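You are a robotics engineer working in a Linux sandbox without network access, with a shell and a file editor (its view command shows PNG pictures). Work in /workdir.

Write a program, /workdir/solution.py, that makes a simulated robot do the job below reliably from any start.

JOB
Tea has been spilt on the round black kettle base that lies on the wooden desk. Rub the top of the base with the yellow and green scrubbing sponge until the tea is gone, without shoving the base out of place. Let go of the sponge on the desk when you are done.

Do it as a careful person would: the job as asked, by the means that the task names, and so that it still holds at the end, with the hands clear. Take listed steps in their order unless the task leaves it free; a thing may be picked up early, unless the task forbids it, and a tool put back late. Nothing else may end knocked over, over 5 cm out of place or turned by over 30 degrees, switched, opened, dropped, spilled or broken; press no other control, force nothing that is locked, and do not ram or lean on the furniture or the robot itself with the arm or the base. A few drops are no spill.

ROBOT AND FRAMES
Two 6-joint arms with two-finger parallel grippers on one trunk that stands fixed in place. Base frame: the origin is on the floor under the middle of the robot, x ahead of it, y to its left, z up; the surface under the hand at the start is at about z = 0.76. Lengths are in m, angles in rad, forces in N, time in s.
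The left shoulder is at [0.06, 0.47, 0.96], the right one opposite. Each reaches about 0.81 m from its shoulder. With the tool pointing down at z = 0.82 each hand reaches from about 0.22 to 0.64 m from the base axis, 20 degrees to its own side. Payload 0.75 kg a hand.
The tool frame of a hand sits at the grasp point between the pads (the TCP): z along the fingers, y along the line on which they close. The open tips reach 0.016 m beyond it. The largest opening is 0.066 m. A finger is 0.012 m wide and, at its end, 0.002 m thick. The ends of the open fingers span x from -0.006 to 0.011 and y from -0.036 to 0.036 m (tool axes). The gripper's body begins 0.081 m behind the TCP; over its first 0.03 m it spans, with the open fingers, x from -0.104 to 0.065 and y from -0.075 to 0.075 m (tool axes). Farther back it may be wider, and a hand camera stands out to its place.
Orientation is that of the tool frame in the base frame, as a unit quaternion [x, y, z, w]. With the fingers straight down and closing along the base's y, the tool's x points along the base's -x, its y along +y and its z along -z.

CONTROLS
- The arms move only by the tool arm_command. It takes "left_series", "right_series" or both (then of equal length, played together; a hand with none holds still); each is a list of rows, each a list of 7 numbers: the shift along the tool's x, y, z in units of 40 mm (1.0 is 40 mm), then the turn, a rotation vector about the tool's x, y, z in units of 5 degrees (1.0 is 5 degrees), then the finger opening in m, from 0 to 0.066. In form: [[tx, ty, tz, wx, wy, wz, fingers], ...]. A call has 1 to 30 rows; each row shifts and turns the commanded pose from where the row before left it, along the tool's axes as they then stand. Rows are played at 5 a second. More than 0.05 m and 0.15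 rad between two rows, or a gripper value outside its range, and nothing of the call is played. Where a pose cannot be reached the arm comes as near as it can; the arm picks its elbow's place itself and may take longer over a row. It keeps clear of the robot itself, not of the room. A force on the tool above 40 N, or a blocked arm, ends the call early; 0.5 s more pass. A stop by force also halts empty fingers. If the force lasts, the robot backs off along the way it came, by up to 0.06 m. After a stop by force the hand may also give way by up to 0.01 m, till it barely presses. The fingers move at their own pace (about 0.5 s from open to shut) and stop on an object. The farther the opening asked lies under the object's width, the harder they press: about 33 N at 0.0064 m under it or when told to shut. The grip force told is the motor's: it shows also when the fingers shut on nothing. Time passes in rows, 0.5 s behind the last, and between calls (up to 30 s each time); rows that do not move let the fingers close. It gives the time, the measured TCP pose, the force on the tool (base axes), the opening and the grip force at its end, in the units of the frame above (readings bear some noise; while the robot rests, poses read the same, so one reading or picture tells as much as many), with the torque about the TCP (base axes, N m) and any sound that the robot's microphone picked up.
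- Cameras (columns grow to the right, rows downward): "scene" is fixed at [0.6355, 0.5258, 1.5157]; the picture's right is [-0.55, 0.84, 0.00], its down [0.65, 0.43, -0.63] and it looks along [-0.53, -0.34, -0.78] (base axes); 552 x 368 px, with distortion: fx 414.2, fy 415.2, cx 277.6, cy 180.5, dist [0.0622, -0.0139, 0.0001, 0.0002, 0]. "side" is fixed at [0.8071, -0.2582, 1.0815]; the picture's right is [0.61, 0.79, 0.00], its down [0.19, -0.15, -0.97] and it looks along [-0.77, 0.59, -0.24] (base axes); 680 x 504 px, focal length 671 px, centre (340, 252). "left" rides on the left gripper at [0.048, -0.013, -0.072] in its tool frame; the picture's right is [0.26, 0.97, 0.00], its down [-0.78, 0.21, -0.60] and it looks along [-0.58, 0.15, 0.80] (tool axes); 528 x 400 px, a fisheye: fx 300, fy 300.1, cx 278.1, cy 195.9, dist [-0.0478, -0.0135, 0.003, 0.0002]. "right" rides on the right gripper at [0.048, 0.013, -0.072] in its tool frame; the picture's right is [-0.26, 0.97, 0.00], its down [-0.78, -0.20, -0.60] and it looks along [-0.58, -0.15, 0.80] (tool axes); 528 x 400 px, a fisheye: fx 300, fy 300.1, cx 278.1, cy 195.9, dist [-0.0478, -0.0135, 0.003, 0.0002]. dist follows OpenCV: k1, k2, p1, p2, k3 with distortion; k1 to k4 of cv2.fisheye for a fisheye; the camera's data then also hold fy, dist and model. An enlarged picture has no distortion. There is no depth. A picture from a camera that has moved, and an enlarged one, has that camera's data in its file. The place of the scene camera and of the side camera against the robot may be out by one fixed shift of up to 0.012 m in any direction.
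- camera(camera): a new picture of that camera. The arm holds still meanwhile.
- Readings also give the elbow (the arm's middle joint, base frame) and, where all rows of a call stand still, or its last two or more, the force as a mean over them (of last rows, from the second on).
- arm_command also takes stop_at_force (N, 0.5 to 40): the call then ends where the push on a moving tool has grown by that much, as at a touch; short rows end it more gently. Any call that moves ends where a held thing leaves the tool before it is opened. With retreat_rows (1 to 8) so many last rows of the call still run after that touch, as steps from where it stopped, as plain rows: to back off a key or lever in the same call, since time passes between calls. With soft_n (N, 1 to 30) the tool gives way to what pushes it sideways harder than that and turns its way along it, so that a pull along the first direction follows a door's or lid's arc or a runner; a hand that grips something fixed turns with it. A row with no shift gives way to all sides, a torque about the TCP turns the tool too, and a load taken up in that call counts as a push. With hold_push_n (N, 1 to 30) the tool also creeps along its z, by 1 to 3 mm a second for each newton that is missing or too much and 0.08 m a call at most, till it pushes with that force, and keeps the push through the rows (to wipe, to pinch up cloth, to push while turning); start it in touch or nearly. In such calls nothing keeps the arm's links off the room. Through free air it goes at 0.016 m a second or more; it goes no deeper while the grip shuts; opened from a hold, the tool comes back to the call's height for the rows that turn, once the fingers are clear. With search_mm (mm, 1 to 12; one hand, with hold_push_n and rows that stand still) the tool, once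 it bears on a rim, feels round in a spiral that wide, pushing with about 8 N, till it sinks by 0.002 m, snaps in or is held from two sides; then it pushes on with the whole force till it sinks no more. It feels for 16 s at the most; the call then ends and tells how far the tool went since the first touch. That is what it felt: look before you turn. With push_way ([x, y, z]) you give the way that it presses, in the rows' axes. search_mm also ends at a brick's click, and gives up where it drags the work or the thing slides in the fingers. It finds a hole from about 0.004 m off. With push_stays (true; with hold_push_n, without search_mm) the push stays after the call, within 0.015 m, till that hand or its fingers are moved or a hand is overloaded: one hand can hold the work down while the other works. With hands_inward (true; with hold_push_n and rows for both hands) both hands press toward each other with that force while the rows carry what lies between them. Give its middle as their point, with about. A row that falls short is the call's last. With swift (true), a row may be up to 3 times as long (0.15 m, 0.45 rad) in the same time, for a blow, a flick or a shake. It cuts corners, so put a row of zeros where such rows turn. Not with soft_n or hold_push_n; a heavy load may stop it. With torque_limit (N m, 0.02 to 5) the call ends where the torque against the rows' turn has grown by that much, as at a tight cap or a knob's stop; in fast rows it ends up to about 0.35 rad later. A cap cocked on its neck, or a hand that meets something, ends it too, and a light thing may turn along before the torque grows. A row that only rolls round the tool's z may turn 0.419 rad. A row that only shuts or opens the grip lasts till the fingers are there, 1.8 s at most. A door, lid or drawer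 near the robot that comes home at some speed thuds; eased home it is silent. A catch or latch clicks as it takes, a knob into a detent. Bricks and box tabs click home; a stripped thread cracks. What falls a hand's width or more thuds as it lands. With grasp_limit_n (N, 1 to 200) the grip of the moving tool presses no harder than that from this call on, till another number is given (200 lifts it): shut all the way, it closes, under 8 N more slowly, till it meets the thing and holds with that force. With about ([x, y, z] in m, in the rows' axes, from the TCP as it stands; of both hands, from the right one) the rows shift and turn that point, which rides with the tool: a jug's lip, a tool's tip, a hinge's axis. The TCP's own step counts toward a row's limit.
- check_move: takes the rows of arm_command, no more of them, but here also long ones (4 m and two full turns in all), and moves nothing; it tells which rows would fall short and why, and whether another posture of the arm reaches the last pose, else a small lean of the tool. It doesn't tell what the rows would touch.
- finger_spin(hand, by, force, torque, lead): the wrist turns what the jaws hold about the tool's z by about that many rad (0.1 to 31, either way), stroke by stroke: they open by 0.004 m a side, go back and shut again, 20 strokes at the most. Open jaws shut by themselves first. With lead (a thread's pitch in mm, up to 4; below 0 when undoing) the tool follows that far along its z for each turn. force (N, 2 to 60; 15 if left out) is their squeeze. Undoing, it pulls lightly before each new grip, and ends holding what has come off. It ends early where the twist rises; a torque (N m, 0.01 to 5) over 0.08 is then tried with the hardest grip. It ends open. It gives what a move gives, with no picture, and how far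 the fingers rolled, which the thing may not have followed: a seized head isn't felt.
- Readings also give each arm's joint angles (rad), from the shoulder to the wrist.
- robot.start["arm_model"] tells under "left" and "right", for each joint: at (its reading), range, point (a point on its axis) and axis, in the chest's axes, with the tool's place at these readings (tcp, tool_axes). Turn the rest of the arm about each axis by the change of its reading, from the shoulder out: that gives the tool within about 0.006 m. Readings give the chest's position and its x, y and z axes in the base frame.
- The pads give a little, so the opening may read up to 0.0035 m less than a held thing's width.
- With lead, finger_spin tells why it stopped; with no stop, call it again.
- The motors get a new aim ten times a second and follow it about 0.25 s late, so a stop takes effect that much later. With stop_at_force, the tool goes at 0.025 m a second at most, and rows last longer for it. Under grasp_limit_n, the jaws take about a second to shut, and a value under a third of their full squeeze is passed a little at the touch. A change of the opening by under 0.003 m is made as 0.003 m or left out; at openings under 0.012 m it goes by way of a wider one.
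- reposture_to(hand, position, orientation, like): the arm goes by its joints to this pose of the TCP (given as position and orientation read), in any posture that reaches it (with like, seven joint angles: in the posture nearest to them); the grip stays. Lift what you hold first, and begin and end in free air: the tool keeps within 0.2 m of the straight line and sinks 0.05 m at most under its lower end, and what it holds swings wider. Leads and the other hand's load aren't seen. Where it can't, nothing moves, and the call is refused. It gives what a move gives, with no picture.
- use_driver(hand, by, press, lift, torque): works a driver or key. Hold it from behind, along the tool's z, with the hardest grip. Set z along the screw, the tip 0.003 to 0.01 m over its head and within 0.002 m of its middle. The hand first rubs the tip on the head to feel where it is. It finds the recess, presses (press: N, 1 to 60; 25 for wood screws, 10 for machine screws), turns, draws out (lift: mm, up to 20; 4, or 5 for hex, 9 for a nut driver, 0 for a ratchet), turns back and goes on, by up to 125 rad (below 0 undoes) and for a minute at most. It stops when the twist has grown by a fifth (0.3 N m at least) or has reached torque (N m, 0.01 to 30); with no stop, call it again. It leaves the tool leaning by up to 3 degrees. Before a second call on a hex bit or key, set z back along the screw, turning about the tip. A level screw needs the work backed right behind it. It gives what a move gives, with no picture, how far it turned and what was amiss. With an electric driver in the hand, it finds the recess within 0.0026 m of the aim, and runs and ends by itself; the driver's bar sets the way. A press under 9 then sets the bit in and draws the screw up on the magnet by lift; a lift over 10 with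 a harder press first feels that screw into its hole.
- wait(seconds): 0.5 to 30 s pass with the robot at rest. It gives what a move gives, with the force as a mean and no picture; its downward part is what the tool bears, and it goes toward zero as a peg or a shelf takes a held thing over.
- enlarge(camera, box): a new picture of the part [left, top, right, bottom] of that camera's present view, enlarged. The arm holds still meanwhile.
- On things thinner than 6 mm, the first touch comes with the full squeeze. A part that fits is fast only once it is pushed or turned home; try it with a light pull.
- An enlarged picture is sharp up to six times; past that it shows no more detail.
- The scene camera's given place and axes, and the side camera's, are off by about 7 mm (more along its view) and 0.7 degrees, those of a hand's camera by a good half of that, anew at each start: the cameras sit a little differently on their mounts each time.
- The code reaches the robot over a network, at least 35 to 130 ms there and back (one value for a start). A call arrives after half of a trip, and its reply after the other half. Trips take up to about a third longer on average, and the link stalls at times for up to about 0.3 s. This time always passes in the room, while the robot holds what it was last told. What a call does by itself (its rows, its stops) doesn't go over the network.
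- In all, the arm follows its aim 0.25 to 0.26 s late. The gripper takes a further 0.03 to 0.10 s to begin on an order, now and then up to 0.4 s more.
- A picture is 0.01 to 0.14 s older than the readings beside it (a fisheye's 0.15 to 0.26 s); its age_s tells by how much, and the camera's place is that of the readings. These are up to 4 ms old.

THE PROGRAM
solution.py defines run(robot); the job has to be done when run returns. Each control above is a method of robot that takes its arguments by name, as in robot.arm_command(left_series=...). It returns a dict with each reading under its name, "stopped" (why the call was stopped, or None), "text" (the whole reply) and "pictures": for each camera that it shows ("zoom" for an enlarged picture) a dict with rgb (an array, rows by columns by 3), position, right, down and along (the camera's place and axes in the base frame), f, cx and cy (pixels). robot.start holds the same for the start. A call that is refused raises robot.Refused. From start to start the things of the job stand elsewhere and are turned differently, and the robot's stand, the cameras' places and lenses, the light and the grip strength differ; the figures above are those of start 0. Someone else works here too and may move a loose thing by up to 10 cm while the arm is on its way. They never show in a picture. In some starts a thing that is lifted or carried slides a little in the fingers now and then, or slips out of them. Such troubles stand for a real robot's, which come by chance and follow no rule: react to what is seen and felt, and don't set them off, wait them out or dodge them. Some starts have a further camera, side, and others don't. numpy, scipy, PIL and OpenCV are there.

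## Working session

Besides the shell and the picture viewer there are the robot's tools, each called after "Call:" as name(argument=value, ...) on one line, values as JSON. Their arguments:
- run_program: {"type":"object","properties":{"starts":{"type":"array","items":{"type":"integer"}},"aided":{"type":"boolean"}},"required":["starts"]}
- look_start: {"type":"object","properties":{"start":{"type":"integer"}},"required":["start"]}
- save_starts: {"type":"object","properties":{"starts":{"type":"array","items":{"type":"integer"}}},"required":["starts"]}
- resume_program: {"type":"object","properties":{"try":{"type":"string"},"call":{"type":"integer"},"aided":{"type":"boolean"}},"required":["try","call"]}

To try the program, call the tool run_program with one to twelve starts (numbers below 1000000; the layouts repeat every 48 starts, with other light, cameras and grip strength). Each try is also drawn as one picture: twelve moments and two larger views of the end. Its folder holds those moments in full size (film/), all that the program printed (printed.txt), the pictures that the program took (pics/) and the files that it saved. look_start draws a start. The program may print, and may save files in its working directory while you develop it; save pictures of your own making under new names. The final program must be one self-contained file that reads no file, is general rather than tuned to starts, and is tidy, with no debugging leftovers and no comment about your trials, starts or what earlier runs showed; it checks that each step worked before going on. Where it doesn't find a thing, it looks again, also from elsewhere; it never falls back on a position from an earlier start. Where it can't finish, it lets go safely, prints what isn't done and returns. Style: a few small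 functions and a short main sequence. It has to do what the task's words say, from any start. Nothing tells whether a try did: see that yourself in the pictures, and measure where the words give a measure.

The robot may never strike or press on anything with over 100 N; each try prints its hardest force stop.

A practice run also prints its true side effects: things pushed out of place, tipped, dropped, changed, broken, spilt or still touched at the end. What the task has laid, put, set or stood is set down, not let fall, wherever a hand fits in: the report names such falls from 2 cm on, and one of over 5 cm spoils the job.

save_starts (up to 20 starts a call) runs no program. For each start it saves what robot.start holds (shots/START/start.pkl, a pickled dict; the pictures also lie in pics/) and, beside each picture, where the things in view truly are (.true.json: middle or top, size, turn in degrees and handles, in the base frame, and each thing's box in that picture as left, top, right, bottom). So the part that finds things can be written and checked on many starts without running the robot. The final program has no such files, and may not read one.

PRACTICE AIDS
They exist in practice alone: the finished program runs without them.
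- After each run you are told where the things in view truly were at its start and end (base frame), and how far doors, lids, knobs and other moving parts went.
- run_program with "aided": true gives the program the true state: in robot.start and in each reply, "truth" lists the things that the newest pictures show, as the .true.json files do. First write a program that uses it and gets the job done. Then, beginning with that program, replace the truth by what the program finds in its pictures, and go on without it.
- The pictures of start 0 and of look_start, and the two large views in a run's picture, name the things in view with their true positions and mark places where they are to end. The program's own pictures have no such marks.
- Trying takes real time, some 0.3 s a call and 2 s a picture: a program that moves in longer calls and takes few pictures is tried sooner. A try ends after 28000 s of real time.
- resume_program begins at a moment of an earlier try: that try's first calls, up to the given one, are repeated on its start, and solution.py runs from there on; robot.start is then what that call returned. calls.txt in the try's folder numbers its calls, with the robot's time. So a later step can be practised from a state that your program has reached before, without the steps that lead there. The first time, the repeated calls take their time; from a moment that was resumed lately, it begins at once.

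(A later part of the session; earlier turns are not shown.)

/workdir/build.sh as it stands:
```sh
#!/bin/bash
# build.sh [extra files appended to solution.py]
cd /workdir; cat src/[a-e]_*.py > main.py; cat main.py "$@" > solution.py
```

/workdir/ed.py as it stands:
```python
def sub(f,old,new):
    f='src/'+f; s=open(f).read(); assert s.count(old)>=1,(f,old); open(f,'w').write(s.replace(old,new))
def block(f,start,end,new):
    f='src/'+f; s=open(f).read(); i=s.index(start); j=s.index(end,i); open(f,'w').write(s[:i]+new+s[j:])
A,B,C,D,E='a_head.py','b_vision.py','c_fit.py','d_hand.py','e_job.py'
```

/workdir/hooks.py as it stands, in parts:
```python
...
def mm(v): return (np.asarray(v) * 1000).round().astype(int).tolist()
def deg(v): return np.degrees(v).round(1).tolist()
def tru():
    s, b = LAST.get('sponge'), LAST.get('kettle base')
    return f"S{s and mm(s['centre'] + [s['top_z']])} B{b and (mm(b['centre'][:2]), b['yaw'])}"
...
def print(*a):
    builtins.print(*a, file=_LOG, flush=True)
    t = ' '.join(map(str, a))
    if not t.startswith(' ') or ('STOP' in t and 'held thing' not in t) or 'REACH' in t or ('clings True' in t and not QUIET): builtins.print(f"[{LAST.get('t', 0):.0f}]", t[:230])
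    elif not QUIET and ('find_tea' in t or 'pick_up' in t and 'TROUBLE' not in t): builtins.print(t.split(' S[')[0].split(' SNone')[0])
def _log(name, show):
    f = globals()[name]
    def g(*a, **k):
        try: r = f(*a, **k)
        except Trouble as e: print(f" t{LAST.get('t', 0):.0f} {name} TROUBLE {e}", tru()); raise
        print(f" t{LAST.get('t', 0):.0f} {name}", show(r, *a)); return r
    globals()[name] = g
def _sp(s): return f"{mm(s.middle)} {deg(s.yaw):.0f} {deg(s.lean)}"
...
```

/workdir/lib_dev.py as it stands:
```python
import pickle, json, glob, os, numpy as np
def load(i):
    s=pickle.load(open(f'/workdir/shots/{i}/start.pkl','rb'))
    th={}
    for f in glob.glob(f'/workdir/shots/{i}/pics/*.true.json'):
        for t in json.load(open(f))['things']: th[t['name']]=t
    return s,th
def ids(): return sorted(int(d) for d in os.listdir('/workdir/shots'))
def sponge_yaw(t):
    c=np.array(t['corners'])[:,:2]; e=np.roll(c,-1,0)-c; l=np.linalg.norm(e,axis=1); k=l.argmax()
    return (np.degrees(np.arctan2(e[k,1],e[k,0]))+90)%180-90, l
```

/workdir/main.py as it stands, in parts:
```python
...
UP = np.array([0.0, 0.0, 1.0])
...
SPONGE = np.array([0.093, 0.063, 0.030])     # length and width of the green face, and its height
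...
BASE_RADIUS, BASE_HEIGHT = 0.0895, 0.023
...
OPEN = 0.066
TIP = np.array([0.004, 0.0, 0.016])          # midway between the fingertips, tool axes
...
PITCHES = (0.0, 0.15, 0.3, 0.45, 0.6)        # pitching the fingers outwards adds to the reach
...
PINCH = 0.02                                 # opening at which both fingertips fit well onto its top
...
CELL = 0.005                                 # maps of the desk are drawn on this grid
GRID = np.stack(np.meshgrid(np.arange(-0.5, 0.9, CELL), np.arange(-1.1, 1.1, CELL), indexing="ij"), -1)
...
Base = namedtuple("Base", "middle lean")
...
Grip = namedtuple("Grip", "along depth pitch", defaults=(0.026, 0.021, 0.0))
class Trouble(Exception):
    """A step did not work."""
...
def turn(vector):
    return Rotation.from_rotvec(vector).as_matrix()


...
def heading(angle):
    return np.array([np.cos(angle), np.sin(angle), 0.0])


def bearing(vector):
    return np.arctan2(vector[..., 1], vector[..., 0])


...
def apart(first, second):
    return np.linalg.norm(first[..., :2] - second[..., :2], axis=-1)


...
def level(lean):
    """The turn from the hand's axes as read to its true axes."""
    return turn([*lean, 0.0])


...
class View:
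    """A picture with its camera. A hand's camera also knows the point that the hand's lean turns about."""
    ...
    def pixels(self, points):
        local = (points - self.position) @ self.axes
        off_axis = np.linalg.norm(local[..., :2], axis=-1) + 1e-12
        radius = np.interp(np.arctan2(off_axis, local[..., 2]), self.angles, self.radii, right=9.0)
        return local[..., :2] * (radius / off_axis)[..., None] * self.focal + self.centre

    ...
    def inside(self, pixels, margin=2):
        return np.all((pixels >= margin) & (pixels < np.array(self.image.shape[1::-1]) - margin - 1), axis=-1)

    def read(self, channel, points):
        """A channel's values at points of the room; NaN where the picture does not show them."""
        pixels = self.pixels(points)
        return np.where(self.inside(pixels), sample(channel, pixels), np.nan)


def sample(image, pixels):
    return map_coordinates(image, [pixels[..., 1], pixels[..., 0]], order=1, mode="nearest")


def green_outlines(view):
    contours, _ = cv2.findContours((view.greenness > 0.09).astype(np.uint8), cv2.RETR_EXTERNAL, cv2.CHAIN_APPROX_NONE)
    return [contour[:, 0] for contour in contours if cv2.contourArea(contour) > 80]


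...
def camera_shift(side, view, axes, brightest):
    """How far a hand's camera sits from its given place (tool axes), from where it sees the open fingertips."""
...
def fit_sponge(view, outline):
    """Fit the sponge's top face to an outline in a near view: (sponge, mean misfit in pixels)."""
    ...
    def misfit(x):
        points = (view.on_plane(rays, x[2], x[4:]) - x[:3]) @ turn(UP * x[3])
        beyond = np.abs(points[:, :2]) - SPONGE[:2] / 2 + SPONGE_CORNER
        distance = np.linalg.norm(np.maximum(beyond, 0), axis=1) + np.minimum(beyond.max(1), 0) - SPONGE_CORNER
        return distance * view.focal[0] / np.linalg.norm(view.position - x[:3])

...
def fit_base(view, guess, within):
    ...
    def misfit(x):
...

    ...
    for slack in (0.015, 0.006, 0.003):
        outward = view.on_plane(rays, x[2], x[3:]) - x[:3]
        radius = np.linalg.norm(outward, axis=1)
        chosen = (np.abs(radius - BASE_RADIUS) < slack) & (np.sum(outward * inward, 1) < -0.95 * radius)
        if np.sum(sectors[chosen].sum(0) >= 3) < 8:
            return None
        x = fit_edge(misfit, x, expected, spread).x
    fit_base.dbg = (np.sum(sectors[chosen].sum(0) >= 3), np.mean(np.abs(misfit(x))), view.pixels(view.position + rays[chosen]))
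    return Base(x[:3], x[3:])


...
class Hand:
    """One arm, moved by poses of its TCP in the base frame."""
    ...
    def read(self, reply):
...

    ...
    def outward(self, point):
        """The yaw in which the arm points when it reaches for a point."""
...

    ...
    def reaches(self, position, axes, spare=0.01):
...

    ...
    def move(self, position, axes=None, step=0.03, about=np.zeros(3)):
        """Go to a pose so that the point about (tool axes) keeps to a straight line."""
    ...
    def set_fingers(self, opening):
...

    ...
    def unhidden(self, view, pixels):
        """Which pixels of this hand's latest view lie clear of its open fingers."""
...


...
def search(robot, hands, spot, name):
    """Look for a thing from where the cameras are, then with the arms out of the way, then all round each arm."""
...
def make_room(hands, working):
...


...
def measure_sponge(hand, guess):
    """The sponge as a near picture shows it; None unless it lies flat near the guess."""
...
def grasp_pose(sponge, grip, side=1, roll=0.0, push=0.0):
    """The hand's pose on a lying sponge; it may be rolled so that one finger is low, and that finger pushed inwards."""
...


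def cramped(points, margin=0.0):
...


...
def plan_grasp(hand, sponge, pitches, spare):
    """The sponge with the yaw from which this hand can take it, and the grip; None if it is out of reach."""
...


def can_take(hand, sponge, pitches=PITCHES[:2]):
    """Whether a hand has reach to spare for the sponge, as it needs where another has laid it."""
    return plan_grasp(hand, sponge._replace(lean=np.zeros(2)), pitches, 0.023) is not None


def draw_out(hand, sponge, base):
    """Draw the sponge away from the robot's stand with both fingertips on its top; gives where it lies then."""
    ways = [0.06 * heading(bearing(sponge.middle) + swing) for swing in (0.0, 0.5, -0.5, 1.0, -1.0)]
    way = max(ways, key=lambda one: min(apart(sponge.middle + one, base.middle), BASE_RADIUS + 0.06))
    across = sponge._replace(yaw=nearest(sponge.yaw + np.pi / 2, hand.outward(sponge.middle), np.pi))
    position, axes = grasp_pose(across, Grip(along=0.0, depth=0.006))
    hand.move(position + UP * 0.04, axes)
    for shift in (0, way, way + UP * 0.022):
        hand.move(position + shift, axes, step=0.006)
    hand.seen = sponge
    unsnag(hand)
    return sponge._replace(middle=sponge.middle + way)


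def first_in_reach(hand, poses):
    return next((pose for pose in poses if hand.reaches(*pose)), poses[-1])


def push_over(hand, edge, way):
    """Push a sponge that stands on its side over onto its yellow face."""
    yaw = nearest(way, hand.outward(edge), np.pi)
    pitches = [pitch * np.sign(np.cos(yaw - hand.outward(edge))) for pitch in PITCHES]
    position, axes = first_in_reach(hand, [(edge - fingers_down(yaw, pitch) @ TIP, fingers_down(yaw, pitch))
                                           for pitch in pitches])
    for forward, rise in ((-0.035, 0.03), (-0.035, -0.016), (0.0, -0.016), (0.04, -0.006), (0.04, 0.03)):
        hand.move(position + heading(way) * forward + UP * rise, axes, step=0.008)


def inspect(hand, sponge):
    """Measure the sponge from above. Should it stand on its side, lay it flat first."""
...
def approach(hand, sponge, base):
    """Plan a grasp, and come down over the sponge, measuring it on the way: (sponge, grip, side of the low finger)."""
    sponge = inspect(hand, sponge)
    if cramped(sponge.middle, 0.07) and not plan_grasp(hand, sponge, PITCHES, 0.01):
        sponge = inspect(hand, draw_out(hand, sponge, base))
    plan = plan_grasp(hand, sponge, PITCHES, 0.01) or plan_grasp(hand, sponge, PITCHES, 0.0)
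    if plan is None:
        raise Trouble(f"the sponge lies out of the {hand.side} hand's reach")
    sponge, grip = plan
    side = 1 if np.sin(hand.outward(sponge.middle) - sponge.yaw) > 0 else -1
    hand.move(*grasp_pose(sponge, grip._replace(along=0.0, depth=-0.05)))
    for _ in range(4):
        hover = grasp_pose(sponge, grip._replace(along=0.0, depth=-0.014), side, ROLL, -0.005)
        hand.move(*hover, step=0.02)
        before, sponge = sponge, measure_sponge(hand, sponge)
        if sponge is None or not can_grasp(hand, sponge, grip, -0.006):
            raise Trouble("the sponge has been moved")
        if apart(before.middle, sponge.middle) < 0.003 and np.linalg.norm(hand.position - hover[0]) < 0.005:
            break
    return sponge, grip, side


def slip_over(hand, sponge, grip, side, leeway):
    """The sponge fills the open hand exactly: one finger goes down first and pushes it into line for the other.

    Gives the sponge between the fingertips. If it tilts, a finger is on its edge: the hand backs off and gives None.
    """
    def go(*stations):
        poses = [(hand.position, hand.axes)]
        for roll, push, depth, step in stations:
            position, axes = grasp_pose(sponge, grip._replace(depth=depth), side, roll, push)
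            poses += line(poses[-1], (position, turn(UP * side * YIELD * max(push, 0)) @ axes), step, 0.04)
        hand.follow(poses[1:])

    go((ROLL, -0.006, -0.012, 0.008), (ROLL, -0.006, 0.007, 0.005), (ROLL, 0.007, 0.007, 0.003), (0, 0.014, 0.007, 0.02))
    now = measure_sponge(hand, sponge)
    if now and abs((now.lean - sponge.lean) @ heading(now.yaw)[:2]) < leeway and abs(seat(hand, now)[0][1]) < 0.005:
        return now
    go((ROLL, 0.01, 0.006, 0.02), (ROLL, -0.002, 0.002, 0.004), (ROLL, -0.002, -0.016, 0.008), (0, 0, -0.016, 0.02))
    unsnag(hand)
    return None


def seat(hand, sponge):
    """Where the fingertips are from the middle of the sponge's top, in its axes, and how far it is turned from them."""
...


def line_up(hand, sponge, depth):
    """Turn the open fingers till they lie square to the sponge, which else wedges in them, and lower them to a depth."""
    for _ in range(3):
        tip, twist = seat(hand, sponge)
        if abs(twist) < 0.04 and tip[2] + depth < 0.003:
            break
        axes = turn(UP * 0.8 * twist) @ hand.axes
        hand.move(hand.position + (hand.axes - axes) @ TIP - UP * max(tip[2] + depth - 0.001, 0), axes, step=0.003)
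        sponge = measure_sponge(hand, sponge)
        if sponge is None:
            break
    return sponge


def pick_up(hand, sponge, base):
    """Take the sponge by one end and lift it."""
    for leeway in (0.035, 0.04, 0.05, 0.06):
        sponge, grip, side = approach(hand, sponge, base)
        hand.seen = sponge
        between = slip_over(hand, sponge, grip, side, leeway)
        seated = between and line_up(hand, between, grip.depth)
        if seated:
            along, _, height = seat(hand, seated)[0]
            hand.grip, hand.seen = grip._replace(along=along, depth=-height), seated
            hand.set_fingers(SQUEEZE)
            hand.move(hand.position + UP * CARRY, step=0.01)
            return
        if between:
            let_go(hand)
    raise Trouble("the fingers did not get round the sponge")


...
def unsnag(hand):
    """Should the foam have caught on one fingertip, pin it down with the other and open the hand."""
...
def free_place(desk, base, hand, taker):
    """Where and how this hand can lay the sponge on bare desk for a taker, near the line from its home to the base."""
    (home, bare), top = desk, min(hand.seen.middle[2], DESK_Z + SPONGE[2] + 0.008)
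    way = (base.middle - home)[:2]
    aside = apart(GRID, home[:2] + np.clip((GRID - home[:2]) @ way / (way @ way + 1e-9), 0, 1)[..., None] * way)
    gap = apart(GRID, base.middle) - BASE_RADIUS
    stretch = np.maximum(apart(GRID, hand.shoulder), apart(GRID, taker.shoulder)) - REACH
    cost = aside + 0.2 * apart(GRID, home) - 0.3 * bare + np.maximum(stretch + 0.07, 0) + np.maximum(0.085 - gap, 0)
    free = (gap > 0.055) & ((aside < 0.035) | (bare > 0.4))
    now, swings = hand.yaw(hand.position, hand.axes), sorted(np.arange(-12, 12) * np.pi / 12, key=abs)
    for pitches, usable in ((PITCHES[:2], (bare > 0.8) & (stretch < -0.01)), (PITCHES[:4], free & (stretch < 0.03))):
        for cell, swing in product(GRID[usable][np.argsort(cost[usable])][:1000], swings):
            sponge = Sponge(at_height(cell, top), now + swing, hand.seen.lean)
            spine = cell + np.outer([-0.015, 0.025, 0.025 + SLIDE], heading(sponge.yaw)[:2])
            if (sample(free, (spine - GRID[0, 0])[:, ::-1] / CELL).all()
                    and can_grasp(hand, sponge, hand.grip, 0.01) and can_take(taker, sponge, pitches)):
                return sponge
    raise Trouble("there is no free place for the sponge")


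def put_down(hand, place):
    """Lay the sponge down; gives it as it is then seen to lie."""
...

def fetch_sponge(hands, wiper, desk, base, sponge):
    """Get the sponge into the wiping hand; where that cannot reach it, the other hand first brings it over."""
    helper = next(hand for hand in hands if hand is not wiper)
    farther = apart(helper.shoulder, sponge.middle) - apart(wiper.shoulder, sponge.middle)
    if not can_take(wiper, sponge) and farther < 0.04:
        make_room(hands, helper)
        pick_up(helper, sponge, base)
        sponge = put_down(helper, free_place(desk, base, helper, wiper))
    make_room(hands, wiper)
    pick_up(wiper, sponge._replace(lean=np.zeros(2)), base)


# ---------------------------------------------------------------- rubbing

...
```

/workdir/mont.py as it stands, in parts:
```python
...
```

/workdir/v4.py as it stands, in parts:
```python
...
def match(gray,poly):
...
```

```bash
cd /workdir && python3 - <<'EOF'
from ed import *
sub(B,"""        return np.all((pixels >= margin) & (pixels < np.array(self.image.shape[1::-1]) - margin - 1), axis=-1)
""","""        \"\"\"Which pixels lie within the picture and short of a fisheye's black corners.\"\"\"
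        within = np.all((pixels >= margin) & (pixels < np.array(self.image.shape[1::-1]) - margin - 1), axis=-1)
        return within & (apart(pixels, self.centre) < 1.03 * self.focal[0] - margin)
""")
EOF
./build.sh hooks.py
cat > t_vig2.py <<'EOF'
from main import *
import json,glob,re,sys,pickle
np.set_printoptions(precision=1,suppress=True,linewidth=170)
def pic(f):
    j=json.load(open(f[:-4]+'.json')); j['rgb']=cv2.imread(f)[...,::-1].copy(); return j
d='runs/039_start12030'
st=pickle.load(open('shots/0/start.pkl','rb'))
A0=Rotation.from_quat(st['left_orientation']).as_matrix(); v0=View(st['pictures']['left'])
mount=(v0.position-st['left_position'])@A0; cam=A0.T@v0.axes
class H: pass
h=H(); h.mount=mount
bright=None
for n in ('004','011','014','018','022','029','072'):
    v=View(pic(f'{d}/pics/{n}_left.png')); ax=v.axes@cam.T; v.pivot=v.position-ax@mount
    bright=v.brightness if bright is None else np.maximum(bright,v.brightness)
h.shift=camera_shift('left',v,ax,bright); print(h.shift*1000)
ims=[]
for f in sorted(glob.glob(d+'/pics/*_left.png')):
    n=int(f.split('/')[-1][:3])
    if not 72<=n<=175: continue
    v=View(pic(f)); h.axes=ax=v.axes@cam.T; v.pivot=v.position-ax@mount; v.position=v.position+ax@h.shift
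    o=sorted(green_outlines(v),key=len,reverse=True)
    if not o: continue
    o=o[0]; o=o[Hand.unhidden(h,v,o)][::3]
    if len(o)<30: continue
    s,e=fit_sponge(v,o); print(n,s.middle*1000,round(np.degrees(s.yaw)),np.degrees(s.lean),round(e,2),len(o),'camz',round(v.position[2]*1000))
    if n in (87,114,140,141,142,143):
        im=cv2.imread(f)
        for p in o: cv2.circle(im,tuple(map(int,p)),2,(0,0,255),-1)
        c=np.array([[x,y,0] for x in np.linspace(-1,1,50) for y in (-1,1)]+[[y,x,0] for x in np.linspace(-1,1,50) for y in (-1,1)])*SPONGE/2
        P=s.middle+c@turn(UP*s.yaw).T; P=v.pivot+(P-v.pivot)@level(s.lean)
        for p in v.pixels(P): cv2.circle(im,tuple(map(int,p)),1,(255,255,0),-1)
        ims.append(im)
cv2.imwrite('my/a.png',np.hstack(ims[:3]))
EOF
python3 t_vig2.py
```

```text
[-3.4  5.5  9.5]
72 [415.7 -13.1 791.8] 91 [-2.   1.5] 0.29 131 camz 946
77 [412.1 -13.9 790.1] 91 [-1.3  1.9] 1.02 153 camz 851
80 [412.  -14.8 790. ] 91 [-1.6  2. ] 0.97 150 camz 850
84 [422.1 -17.5 789.1] 99 [-2.5  1.8] 0.73 142 camz 829
87 [422.6 -20.1 788.5] 101 [-3.2  2.2] 2.9 116 camz 814
93 [423.9 -16.2 789.3] 99 [-2.7  2.4] 0.5 135 camz 840
99 [422.4 -16.2 792. ] 100 [-2.5  1.4] 0.28 124 camz 946
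103 [418.8 -17.  790.2] 99 [-2.   1.9] 0.91 152 camz 851
107 [418.6 -17.6 790.2] 99 [-2.  2.] 0.91 147 camz 852
110 [428.9 -17.9 789. ] 110 [-3.1  1.8] 0.69 141 camz 827
114 [426.5 -25.3 787.4] 103 [-5.4  1.9] 8.65 112 camz 811
119 [449.3 -43.  828.8] 133 [-15.6  -7.4] 0.0 107 camz 852
124 [431.6 -16.6 792.2] 110 [-2.4  1.3] 0.27 122 camz 957
129 [428.8 -18.7 790.9] 109 [-2.8  1.6] 0.49 139 camz 856
132 [428.9 -19.1 791.2] 109 [-2.9  1.8] 0.53 140 camz 855
136 [436.  -18.2 789.8] 117 [-3.   1.6] 0.76 133 camz 826
139 [436.8 -22.8 788.9] 115 [-4.   1.2] 4.2 106 camz 813
144 [441.2 -17.9 789.9] 119 [-3.7  2.1] 0.44 120 camz 849
149 [438.9 -17.7 791.3] 119 [-2.1  1.8] 0.26 109 camz 946
154 [438.2 -20.6 791.7] 119 [-2.8  1.6] 0.72 141 camz 854
157 [438.4 -21.  792. ] 119 [-3.   1.8] 0.59 141 camz 855
161 [446.8 -14.5 790.5] 123 [-3.2  1.7] 0.8 129 camz 825
164 [447.3 -15.  790.1] 124 [-3.4  1.8] 1.55 112 camz 816
167 [452.4 -18.6 789.1] 128 [-4.1  1.3] 5.51 111 camz 811
172 [475.3 -36.2 827.8] 148 [-12.7 -10.9] 0.0 108 camz 850
```

View /workdir/my/a.png

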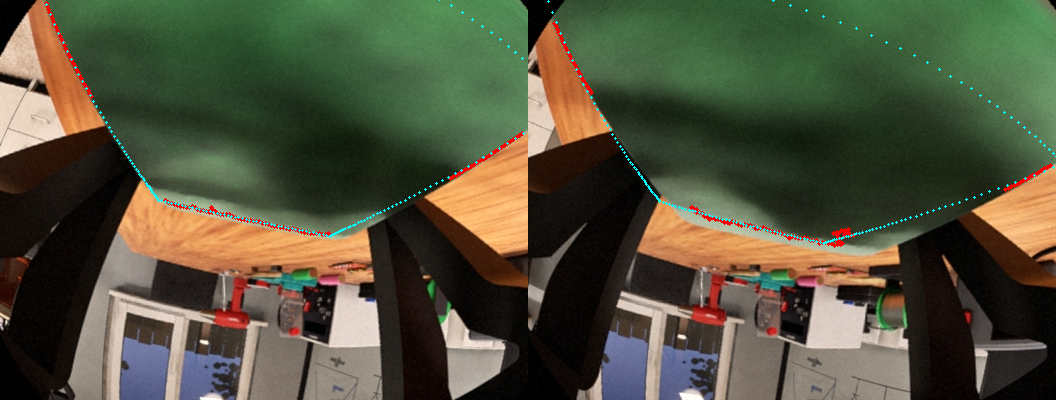

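```bash
cd /workdir && cat > t_stat.py <<'EOF'
import glob,re,os,numpy as np
rows=[];B=[]
for d in sorted(glob.glob('runs/03[3-9]_start*')):
    if not os.path.exists(d+'/log.txt'): continue
    L=open(d+'/log.txt').read().split('\n')
    for i,l in enumerate(L):
        m=re.match(r' t\d+ seat \[(-?\d+), (-?\d+), (-?\d+)\] (\S+)',l)
        if m and i>=2 and 'seat' not in L[i-1] and 'seat' not in L[i-2]:
            nxt=[x for x in L[i+1:i+12] if 'pick_up' in x or 'clings' in x]
            e=[float(x) for x in re.findall(r'fit_sponge.* e(\S+)','\n'.join(L[i+1:i+4]))]
            p=re.search(r'pick_up \w+ \[.*?, .*?, (\d+)\]',nxt[0]) if nxt else None
            rows.append((d[5:],int(m[2]),int(m[3]),float(m[4]),e[:1],p and int(p[1])))
        m=re.match(r' t\d+ fit_base \[(-?\d+), (-?\d+), (-?\d+)\] \[(\S+), (\S+)\] n(\d+) e(\S+).*B\(\[(-?\d+), (-?\d+)\]',l)
        if m:
            v=list(map(float,m.groups())); B.append(v[2:7]+[np.hypot(v[0]-v[7],v[1]-v[8])])
            if B[-1][-1]>22 or v[6]>0.9: print(d[5:],l[:70],round(B[-1][-1]))
        if 'fit_base None' in l: print(d[5:],l)
z=np.array([r[2] for r in rows]); print(len(z),np.unique(z,return_counts=True))
for r in rows:
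    if r[2]>-4 or r[5] is None or r[5]>=300 or (r[4] and r[4][0]>1): print(r)
B=np.array(B); print(len(B)); print(np.percentile(B,[0,1,50,99,100],axis=0).round(2))
EOF
python3 t_stat.py | cut -c1-130 | grep -v "039_start12030'"; cat t_free.py
```

```text
039_start12023  t102 fit_base None
039_start12027  t170 fit_base [626, -71, 821] [6.9, -1.9] n13 e1.27 S[358, -19, 776,  267
039_start12027  t173 fit_base None
151 (array([-10,  -9,  -8,  -7,  -6,  -5,  -4,  -3,  -2,  -1,   0,   1,   3]), array([ 8,  8, 12, 27, 25, 30, 15, 10,  8,  4,  2, 
('037_start38', 5, -5, -5.8, [0.45], None)
('037_start38', 5, -5, -5.2, [0.43], None)
('037_start38', 4, -6, -3.6, [], None)
('037_start38', -1, -5, -1.5, [], 300)
('037_start38', 0, -9, 0.1, [], 300)
('037_start38', -1, -5, -1.7, [], 300)
('037_start38', -2, -4, -1.3, [], 300)
('037_start39', -1, -3, 0.9, [], 0)
('037_start39', -1, -3, 0.9, [], 0)
('037_start39', -2, -3, -0.7, [], 0)
('037_start39', 0, -3, -1.2, [], 0)
('037_start39', -1, -2, 0.9, [], 0)
('037_start39', -1, -3, -1.7, [], 0)
('037_start39', -1, -2, -0.1, [], 0)
('037_start39', -1, 0, 2.6, [], 0)
('037_start39', 0, -2, 0.6, [], 0)
('037_start41', 1, -2, 1.7, [], 0)
('037_start41', 1, -1, 2.4, [], 0)
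('037_start41', 1, -1, 1.6, [], 0)
('037_start41', 3, -2, -2.7, [0.53], None)
('037_start42', 1, -6, 1.2, [0.34], None)
('037_start42', 1, -2, 1.5, [], 300)
('037_start42', 1, -3, 2.5, [], 0)
('037_start42', -1, -4, -2.8, [], 300)
('037_start42', 1, -2, 2.2, [], 0)
('037_start42', 1, -3, 2.5, [], 0)
('037_start44', 3, -3, -2.0, [0.28], None)
('037_start44', -1, -3, -0.2, [], 300)
('038_start3039', 1, 1, 0.7, [0.4], 0)
('038_start4054', -1, 0, -1.9, [0.76], 0)
('038_start7103', 0, -1, 2.5, [0.42], 0)
('038_start8107', -1, -1, 2.4, [0.64], 0)
('039_start12013', 0, -6, -3.6, [0.72], 300)
('039_start12023', -2, -7, 1.3, [0.69], 450)
('039_start12027', 1, -6, 2.8, [1.17], 450)
('039_start12027', 1, -2, -0.0, [0.44], 0)
('039_start12037', 1, -3, 0.2, [0.7], 0)
187
[[ 7.7300e+02 -5.0000e+00 -6.4000e+00  9.0000e+00  1.5000e-01  1.0000e+00]
 [ 7.7586e+02 -4.7300e+00 -5.6800e+00  9.0000e+00  1.5000e-01  1.4100e+00]
 [ 7.8300e+02 -3.0000e-01 -1.0000e-01  2.7000e+01  2.6000e-01  6.3200e+00]
 [ 7.8828e+02  3.6100e+00  4.4300e+00  3.2140e+01  4.9000e-01  1.8510e+01]
 [ 8.2100e+02  6.9000e+00  4.7000e+00  3.3000e+01  1.2700e+00  2.6660e+02]]
from main import *
from lib_dev import *
import sys, time
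from multiprocessing import Pool
class Fake:
    def __init__(s, st): s.start = st
def one(i):
    s,t=load(i); r=Fake(s); L,R=Hand(r,'left'),Hand(r,'right'); V=[View(p) for p in s['pictures'].values()]
    sp=spot_sponge(V); b=Base(spot_base(V,[]),np.zeros(2)); rng=np.random.default_rng(i); outs=[]
    if 'sponge' in t: sp=sp._replace(middle=at_height(np.array(t['sponge']['centre']),0.79), yaw=np.radians(sponge_yaw(t['sponge'])[0]))
    if 'kettle base' in t: b=b._replace(middle=at_height(np.array(t['kettle base']['centre']),0.783))
    desk=Desk(sp.middle,bare_desk(V))
    def margin(q): return int(1000*(min((q.middle+turn(UP*q.yaw)@[a*.048,bb*.033,0])[0] for a in(1,-1) for bb in(1,-1))-(b.middle[0]-0.2)))
    for k in range(4):
        out=''; t0=time.time(); lean=lambda: rng.normal(0,0.04,2)
        try:
            q=sp
            if not can_take(L,sp):
                p=plan_grasp(R,sp._replace(lean=lean()),PITCHES,0.01) or plan_grasp(R,sp._replace(middle=sp.middle+[.06,0,0]),PITCHES,0.01); R.seen,R.grip=p; R.position,R.axes=grasp_pose(*p)
                q=free_place(desk,b,R,L); out+=f"R{p[1].pitch} e{margin(q)} "
            plan=plan_grasp(L,q._replace(lean=lean()),PITCHES,0.01); out+=f"L{plan[1].pitch}"
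            L.seen,L.grip=plan; L.position,L.axes=rub_pose(L,b,0.2,0.27,0,0.02)
            q=free_place(desk,b,L,L); out+=f" e{margin(q)} d{apart(q.middle,b.middle)*1000:.0f}"
        except Exception as e: out+=' '+repr(e)
        outs.append(out+(f" T{time.time()-t0:.0f}" if time.time()-t0>3 else ''))
    return f"{i} h{margin(sp)}: "+' | '.join(outs)
if __name__=='__main__':
    with Pool(4) as p: print('\n'.join(p.map(one,range(48))))
```

```bash
cd /workdir && grep -n "t102\|t9[0-9] \|t10[0-9]\|plan_strokes\|fit_base" runs/039_start12023/log.txt | cut -c1-120 | head -20; python3 - <<'EOF'
import glob,os
d='runs/039_start12023'
calls=[l.split() for l in open(d+'/calls.txt')]
cams=[(c[0],float(c[1])) for c in calls if len(c)>3 and c[3]=='camera']
files=[f for f in sorted(glob.glob(d+'/pics/*.png')) if not os.path.basename(f).startswith('000') and 'zoom' not in f]
print([(c,f[-12:]) for c,f in zip(cams,files) if 95<c[1]<200])
EOF
```

```text
1: t8 fit_base [392, 62, 782] [-2.3, 3.8] n25 e0.20 S[285, -189, 776, 792] B([390, 70], -90.0)
2: t10 fit_base [396, 62, 783] [-2.4, 2.8] n29 e0.34 S[285, -189, 776, 792] B([390, 70], -90.0)
3: t14 fit_base [391, 62, 781] [-1.9, 4.2] n32 e0.29 S[285, -189, 776, 792] B([390, 70], -90.0)
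22: t91 fit_sponge [271, -87, 792] 114 [-0.5, 3.6] e0.57 n142 S[280, -76, 776, 792] B([390, 70], -90.0)
23: t91 seat [26, -2, -7] 1.3
24: t91 seat [26, -2, -7] 1.3
25: t94 fit_sponge [270, -86, 792] 112 [-0.0, 4.1] e0.69 n116 S[279, -77, 776, 792] B([390, 70], -90.0)
26: t94 seat [25, -1, -24] -0.6
27: t94 seat [25, -1, -24] -0.6
29: t99 pick_up left [25, 24, 450] 5.7 S[277, -77, 820, 837] B([390, 70], -90.0) shift[-5, 1, -1]
30: t99 plan_strokes [[-36.0, 15.5], [-6.3, 15.5], [23.5, 15.5]]
31: t102 fit_base None
33: t103 free_place [270, 150, 792] 54 [-0.0, 4.1]
36: t138 fit_base [395, 65, 781] [-1.7, 3.3] n29 e0.37 S[275, 165, 776, 792] B([390, 70], -90.0)
37: t140 fit_base [397, 62, 783] [-2.5, 2.6] n29 e0.36 S[275, 165, 776, 792] B([390, 70], -90.0)
38: t144 fit_base [390, 62, 781] [-1.9, 4.3] n30 e0.33 S[275, 165, 776, 792] B([390, 70], -90.0)
53: t174 plan_strokes [[-36.1, 15.5], [-6.3, 15.5], [23.5, 15.5]]
54: t178 fit_base [391, 63, 782] [-1.5, 3.1] n13 e0.21 S[406, 63, 815, 844] B([390, 70], -90.0)
55: t189 fit_base [389, 64, 784] [-0.9, 3.5] n12 e0.17 S[408, 72, 820, 850] B([390, 70], -90.0)
56: t200 fit_base [388, 66, 784] [-0.3, 3.6] n11 e0.16 S[404, 82, 822, 851] B([390, 70], -90.0)
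[(('84', 102.5), '099_left.png'), (('91', 117.0), '108_left.png'), (('96', 124.8), '114_left.png'), (('99', 128.5), '17_scene.png'), (('100', 128.6), '118_side.png'), (('102', 129.7), '120_left.png'), (('104', 130.9), '22_right.png'), (('105', 131.1), '23_scene.png'), (('106', 131.2), '124_side.png'), (('109', 134.7), '127_left.png'), (('112', 137.6), '130_left.png'), (('115', 140.4), '134_left.png'), (('118', 144.1), '137_left.png'), (('119', 144.3), '38_scene.png'), (('120', 144.3), '139_side.png'), (('122', 145.5), '141_left.png'), (('124', 146.7), '43_right.png'), (('128', 150.6), '147_left.png'), (('132', 156.9), '152_left.png'), (('135', 158.8), '155_left.png'), (('138', 164.3), '159_left.png'), (('141', 167.1), '162_left.png'), (('144', 169.0), '165_left.png'), (('150', 178.3), '172_left.png'), (('155', 189.4), '178_left.png')]
```

```bash
cd /workdir && P=runs/039_start12023/pics; python3 mont.py my/a.png 2 528 $P/099_left.png $P/172_left.png
```

```text
(no output)
```

View /workdir/my/a.png

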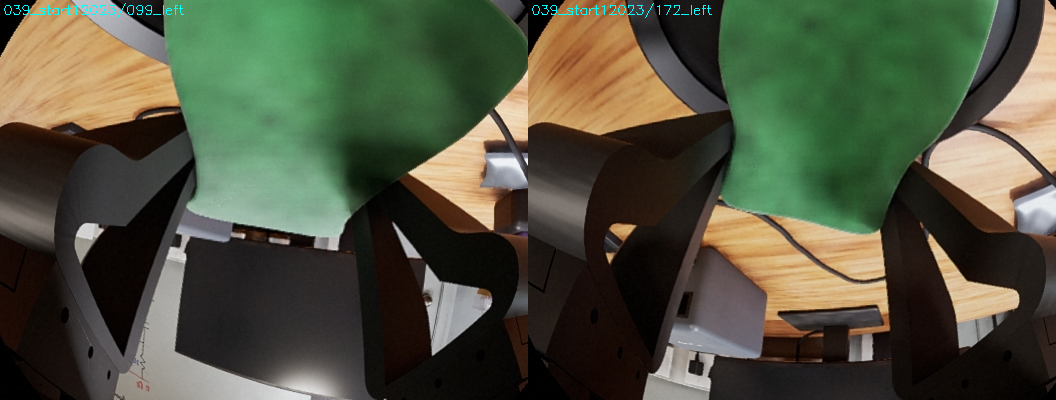

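```bash
cd /workdir && python3 - <<'EOF'
from ed import *
block(E,"def draw_out(","def first_in_reach(","")
sub(E,'''def push_over(hand''','''def draw_in(hand, sponge, base):
    """Draw a sponge that lies too far off, or too near the robot's stand, into reach; gives where it lies then."""
    facing = sponge._replace(yaw=hand.outward(sponge.middle))
    towards = bearing(sponge.middle) if cramped(sponge.middle, 0.07) else facing.yaw + np.pi
    ways = [0.06 * heading(towards + swing) for swing in (0.0, 0.5, -0.5, 1.0, -1.0)]
    way = max(ways, key=lambda one: min(apart(sponge.middle + one, base.middle), BASE_RADIUS + 0.06))
    position, axes = first_in_reach(hand, [grasp_pose(facing, Grip(0.0, 0.006, pitch)) for pitch in PITCHES])
    if not hand.reaches(position, axes, 0.0):
        raise Trouble(f"the sponge lies out of the {hand.side} hand's reach")
    hand.move(position + UP * 0.04, axes)
    hand.set_fingers(PINCH)
    for shift in (0, way, way + UP * 0.022):
        hand.move(position + shift, axes, step=0.006)
    hand.seen = sponge._replace(middle=sponge.middle + way)
    hand.set_fingers(OPEN)
    unsnag(hand)
    return hand.seen


def push_over(hand''')
sub(E,'''    if cramped(sponge.middle, 0.07) and not plan_grasp(hand, sponge, PITCHES, 0.01):
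        sponge = inspect(hand, draw_out(hand, sponge, base))
    plan = plan_grasp(hand, sponge, PITCHES, 0.01) or plan_grasp(hand, sponge, PITCHES, 0.0)
    if plan is None:
        raise Trouble(f"the sponge lies out of the {hand.side} hand's reach")
''','''    if not plan_grasp(hand, sponge, PITCHES, 0.01):
        sponge = inspect(hand, draw_in(hand, sponge, base))
    plan = plan_grasp(hand, sponge, PITCHES, 0.01)
    if plan is None:
        raise Trouble(f"the {hand.side} hand has no way to grasp the sponge")
''')
sub(E,'''    now = measure_sponge(hand, sponge)
    if now and abs((now.lean - sponge.lean) @ heading(now.yaw)[:2]) < leeway and abs(seat(hand, now)[0][1]) < 0.005:
        return now
''','''    now = measure_sponge(hand, sponge)
    if now:
        tip, twist = seat(hand, now)
        if abs((now.lean - sponge.lean) @ heading(now.yaw)[:2]) < leeway and abs(tip[1]) < 0.005 and abs(twist) < 0.14:
            return now
''')
block(E,"def line_up(","def pick_up(",'''def line_up(hand, sponge, grip):
    """Turn the open fingers till they lie square to the sponge, which else wedges in them, and lower them."""
    for _ in range(3):
        tip, twist = seat(hand, sponge)
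        if abs(twist) < 0.04 and tip[2] + grip.depth < 0.003:
            break
        axes, sink = turn(UP * 0.8 * twist) @ hand.axes, max(tip[2] + grip.depth - 0.001, 0)
        hand.move(hand.position + (hand.axes - axes) @ TIP - UP * sink, axes, step=0.003)
        if grip.pitch > STEEP:
            break
        sponge = measure_sponge(hand, sponge)
        if sponge is None:
            break
    return sponge


''')
sub(E,"line_up(hand, between, grip.depth)","line_up(hand, between, grip)")
sub(A,'''STAND = ''','''STEEP = 0.4                                  # with a greater pitch, a sponge between the fingers blocks the camera
STAND = ''')
block(E,"def fetch_sponge(","# ---------------------------------------------------------------- rubbing",'''def fetch_sponge(hands, wiper, desk, base, sponge):
    """Get the sponge into the wiping hand. Where that has to stretch for it, it is first laid nearer."""
    nearer = min(hands, key=lambda hand: apart(hand.shoulder, sponge.middle))
    for hand in (wiper if can_take(wiper, sponge, PITCHES[:3]) else nearer, wiper, wiper):
        make_room(hands, hand)
        pick_up(hand, sponge._replace(lean=np.zeros(2)), base)
        if hand is wiper and hand.grip.pitch < STEEP:
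            return
        sponge = put_down(hand, free_place(desk, base, hand, wiper))
    raise Trouble("the sponge has not come within easy reach")


''')
sub(E,"def can_take(hand, sponge, pitches=PITCHES[:2]):","def can_take(hand, sponge, pitches):")
sub(E,'''    for pitches, usable in ((PITCHES[:2], (bare > 0.8) & (stretch < -0.01)), (PITCHES[:4], free & (stretch < 0.03))):
        for cell, swing in product(GRID[usable][np.argsort(cost[usable])][:1000], swings):
''','''    for pitches, usable in ((PITCHES[:2], (bare > 0.8) & (stretch < -0.01)), (PITCHES[:3], (bare > 0.7) & (stretch < 0)),
                            (PITCHES[:4], free & (stretch < 0.03))):
        for cell, swing in product(GRID[usable][np.argsort(cost[usable])][:1000], swings):
''')
sub(C,'''    return Base(x[:3], x[3:])''','''    return Base(x[:3], x[3:]) if np.mean(np.abs(misfit(x))) < 0.9 and abs(x[2] - guess.middle[2]) < 0.025 else None''')
EOF
./build.sh hooks.py
sed -i 's/if not can_take(L,sp):/if not can_take(L,sp,PITCHES[:3]):/; s/out+=f"R{p\[1\].pitch} e{margin(q)} "/out+=f"R{p[1].pitch} e{margin(q)} {(q.middle[:2]*1000).round()}"/; s/range(4):/range(2):/' t_free.py; time python3 t_free.py | cut -c1-150
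```

```text
0 h49: L0.0 e71 d363 | L0.0 e71 d363
1 h136: R0.0 e134 [380.  -0.]L0.0 e132 d165 | R0.0 e134 [380.  -0.]L0.0 e132 d165
2 h55: R0.0 e115 [360.  -0.]L0.0 e103 d150 | R0.0 e115 [360.  -0.]L0.0 e98 d147
3 h2: L0.0 e8 d181 | L0.0 e18 d181
4 h122: R0.0 e93 [385.  -0.]L0.0 e105 d171 | R0.0 e93 [385.  -0.]L0.0 e105 d171
5 h55: R0.0 e66 [315. -10.]L0.15 e42 d152 | R0.0 e66 [315. -10.]L0.3 e42 d152
6 h141: R0.0 e138 [385.  -0.]L0.45 e141 d155 | R0.0 e138 [385.  -0.]L0.0 e141 d155
7 h36: L0.3 e66 d179 | L0.3 e66 d179
8 h-3: R0.0 e69 [365.  -0.]L0.0 e72 d175 | R0.0 e69 [365.  -0.]L0.0 e72 d175
9 h133: R0.0 e89 [385.  -0.]L0.0 e105 d171 | R0.0 e89 [385.  -0.]L0.0 e105 d171
10 h34: R0.0 e84 [375.  -0.]L0.0 e77 d177 | R0.0 e84 [375.  -0.]L0.0 e77 d177
11 h125: R0.0 e37 [285. -45.]L0.3 e53 d160 | R0.0 e37 [285. -45.]L0.3 e53 d160
12 h15: R0.0 e26 [370. -10.]L0.0 e29 d162 | R0.0 e18 [345.  20.]L0.15 e34 d161
13 h165: R0.3 e71 [310. -35.]L0.0 e62 d174 | R0.3 e71 [310. -35.]L0.0 e62 d174
14 h126: R0.15 e37 [280. -15.]L0.15 e28 d174 | R0.15 e37 [280. -15.]L0.0 e33 d174
15 h117: R0.0 e89 [330. -35.]L0.0 e93 d158 | R0.0 e89 [330. -35.]L0.0 e93 d158
16 h39: R0.0 e31 [320. -40.]L0.0 e7 d174 | R0.0 e31 [320. -40.]L0.0 e7 d171
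17 h60: R0.0 e95 [340. -30.]L0.0 e103 d150 | R0.0 e95 [340. -30.]L0.0 e103 d150
18 h112: R0.0 e39 [285.   5.]L0.0 e60 d175 | R0.0 e50 [285.   5.]L0.15 e60 d175
19 h55: R0.0 e93 [385.  -0.]L0.0 e87 d174 | R0.0 e93 [385.  -0.]L0.0 e87 d174
20 h119: R0.0 e122 [365.  -5.]L0.0 e117 d177 | R0.0 e122 [365.  -5.]L0.0 e118 d177
21 h116: L0.15 e36 d211 | L0.3 e36 d211
22 h-1: R0.0 e15 [390.  15.]L0.0 e32 d174 | R0.0 e9 [395. -10.]L0.3 e54 d174
23 h51: R0.0 e42 [290. -40.]L0.3 e42 d160 | R0.0 e42 [290. -40.]L0.3 e42 d160
24 h129: R0.0 e95 [385.  -0.]L0.0 e105 d171 | R0.0 e95 [385.  -0.]L0.0 e105 d171
25 h146: R0.0 e16 [265. -25.]L0.15 e11 d161 | R0.0 e16 [265. -25.]L0.15 e11 d161
26 h93:  Trouble('there is no free place for the sponge') |  Trouble('there is no free place for the sponge')
27 h154: R0.45 e48 [340. -25.]L0.0 e43 d176 | R0.45 e48 [340. -25.]L0.0 e43 d176
28 h0: R0.0 e42 [290.  -0.]L0.15 e41 d156 | R0.0 e42 [290.  -0.]L0.15 e41 d156
29 h-2: R0.0 e58 [355.  -0.]L0.0 e65 d174 | R0.0 e58 [355.  -0.]L0.0 e65 d174
30 h-2: R0.0 e-17 [380.  10.]L0.3 e43 d174 | R0.0 e-2 [395.  20.]L0.3 e54 d174
31 h14: R0.0 e96 [390.   5.]L0.0 e92 d172 | R0.0 e96 [390.   5.]L0.0 e92 d172
32 h64: R0.0 e72 [320. -40.]L0.0 e73 d175 | R0.0 e72 [320. -40.]L0.0 e73 d175
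33 h159: R0.0 e91 [385.  -0.]L0.0 e105 d171 | R0.0 e91 [385.  -0.]L0.0 e105 d171
34 h155: R0.0 e72 [320. -40.]L0.0 e73 d175 | R0.0 e72 [320. -40.]L0.0 e73 d175
35 h58: R0.0 e16 [300.  -0.]L0.15 e28 d160 | R0.0 e2 [300.  -0.]L0.15 e18 d157
36 h92: R0.0 e51 [345. -25.]L0.0 e48 d173 | R0.0 e51 [345. -25.]L0.0 e48 d173
37 h99: R0.0 e20 [315. -40.]L0.0 e12 d170 | R0.0 e20 [315. -40.]L0.45 e13 d174
38 h155: R0.0 e17 [265. -15.]L0.15 e18 d151 | R0.0 e17 [265. -15.]L0.15 e18 d151
39 h30: R0.0 e29 [375.  -5.]L0.0 e22 d173 | R0.0 e26 [370. -10.]L0.0 e22 d177
40 h99: R0.0 e32 [280. -15.]L0.15 e33 d174 | R0.0 e32 [280. -15.]L0.15 e33 d174
41 h98: R0.0 e43 [385.  -0.]L0.0 e110 d175 | R0.0 e43 [385.  -0.]L0.0 e110 d175
42 h196: R0.0 e87 [330. -35.]L0.0 e83 d166 | R0.0 e87 [330. -35.]L0.0 e83 d166
43 h4: R0.0 e19 [395.   5.]L0.0 e32 d174 | R0.0 e19 [395.   5.]L0.0 e32 d174
44 h104: R0.0 e122 [365.  -0.]L0.0 e121 d172 | R0.0 e122 [365.  -0.]L0.0 e117 d172
45 h79: R0.0 e101 [345. -25.]L0.0 e15 d148 | R0.0 e101 [345. -25.]L0.0 e15 d148
46 h517: L0.0 e406 d264 | L0.0 e406 d264
47 h70: R0.0 e37 [385.  -0.]L0.6 e124 d175 | R0.0 e37 [385.  -0.]L0.0 e110 d175
real	0m22.258s
user	0m39.077s
sys	0m2.832s
```

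```bash
cd /workdir && cat > x6.py <<'EOF'

# experiment: sponge far off, then whole job
_fetch = fetch_sponge; DONE = []
def fetch_sponge(hands, wiper, desk, base, sponge):
    if not DONE:
        DONE.append(1)
        hand = min(hands, key=lambda h: apart(h.shoulder, sponge.middle)); make_room(hands, hand)
        for k in range(6):
            sponge = inspect(hand, sponge)
            if not plan_grasp(hand, sponge, PITCHES, 0.01): break
            facing = sponge._replace(yaw=hand.outward(sponge.middle))
            ways = [0.05 * heading(facing.yaw + s) for s in (0, .4, -.4, .8, -.8)]
            way = max(ways, key=lambda one: min(apart(sponge.middle + one, base.middle), BASE_RADIUS + 0.08) + min(sample(desk.bare, ((sponge.middle + one)[None, :2] - GRID[0, 0])[:, ::-1] / CELL)[0], 0.8))
            position, axes = first_in_reach(hand, [grasp_pose(facing._replace(middle=sponge.middle + way), Grip(0.0, 0.006, p)) for p in PITCHES])
            position = position - way
            hand.move(position + UP * 0.04, axes); hand.set_fingers(PINCH)
            for shift in (0, way, way + UP * 0.022): hand.move(position + shift, axes, step=0.006)
            hand.set_fingers(OPEN); sponge = sponge._replace(middle=sponge.middle + way)
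            print('pushed', k, mm(sponge.middle), deg(np.arccos(-axes[2, 2])))
        print('far', hand.side, mm(sponge.middle), apart(hand.shoulder, sponge.middle), tru())
    return _fetch(hands, wiper, desk, base, sponge)
_log('draw_in', lambda r, *a: f"{_sp(r)} {tru()}")
EOF
./build.sh hooks.py x6.py
```

```text
(no output)
```

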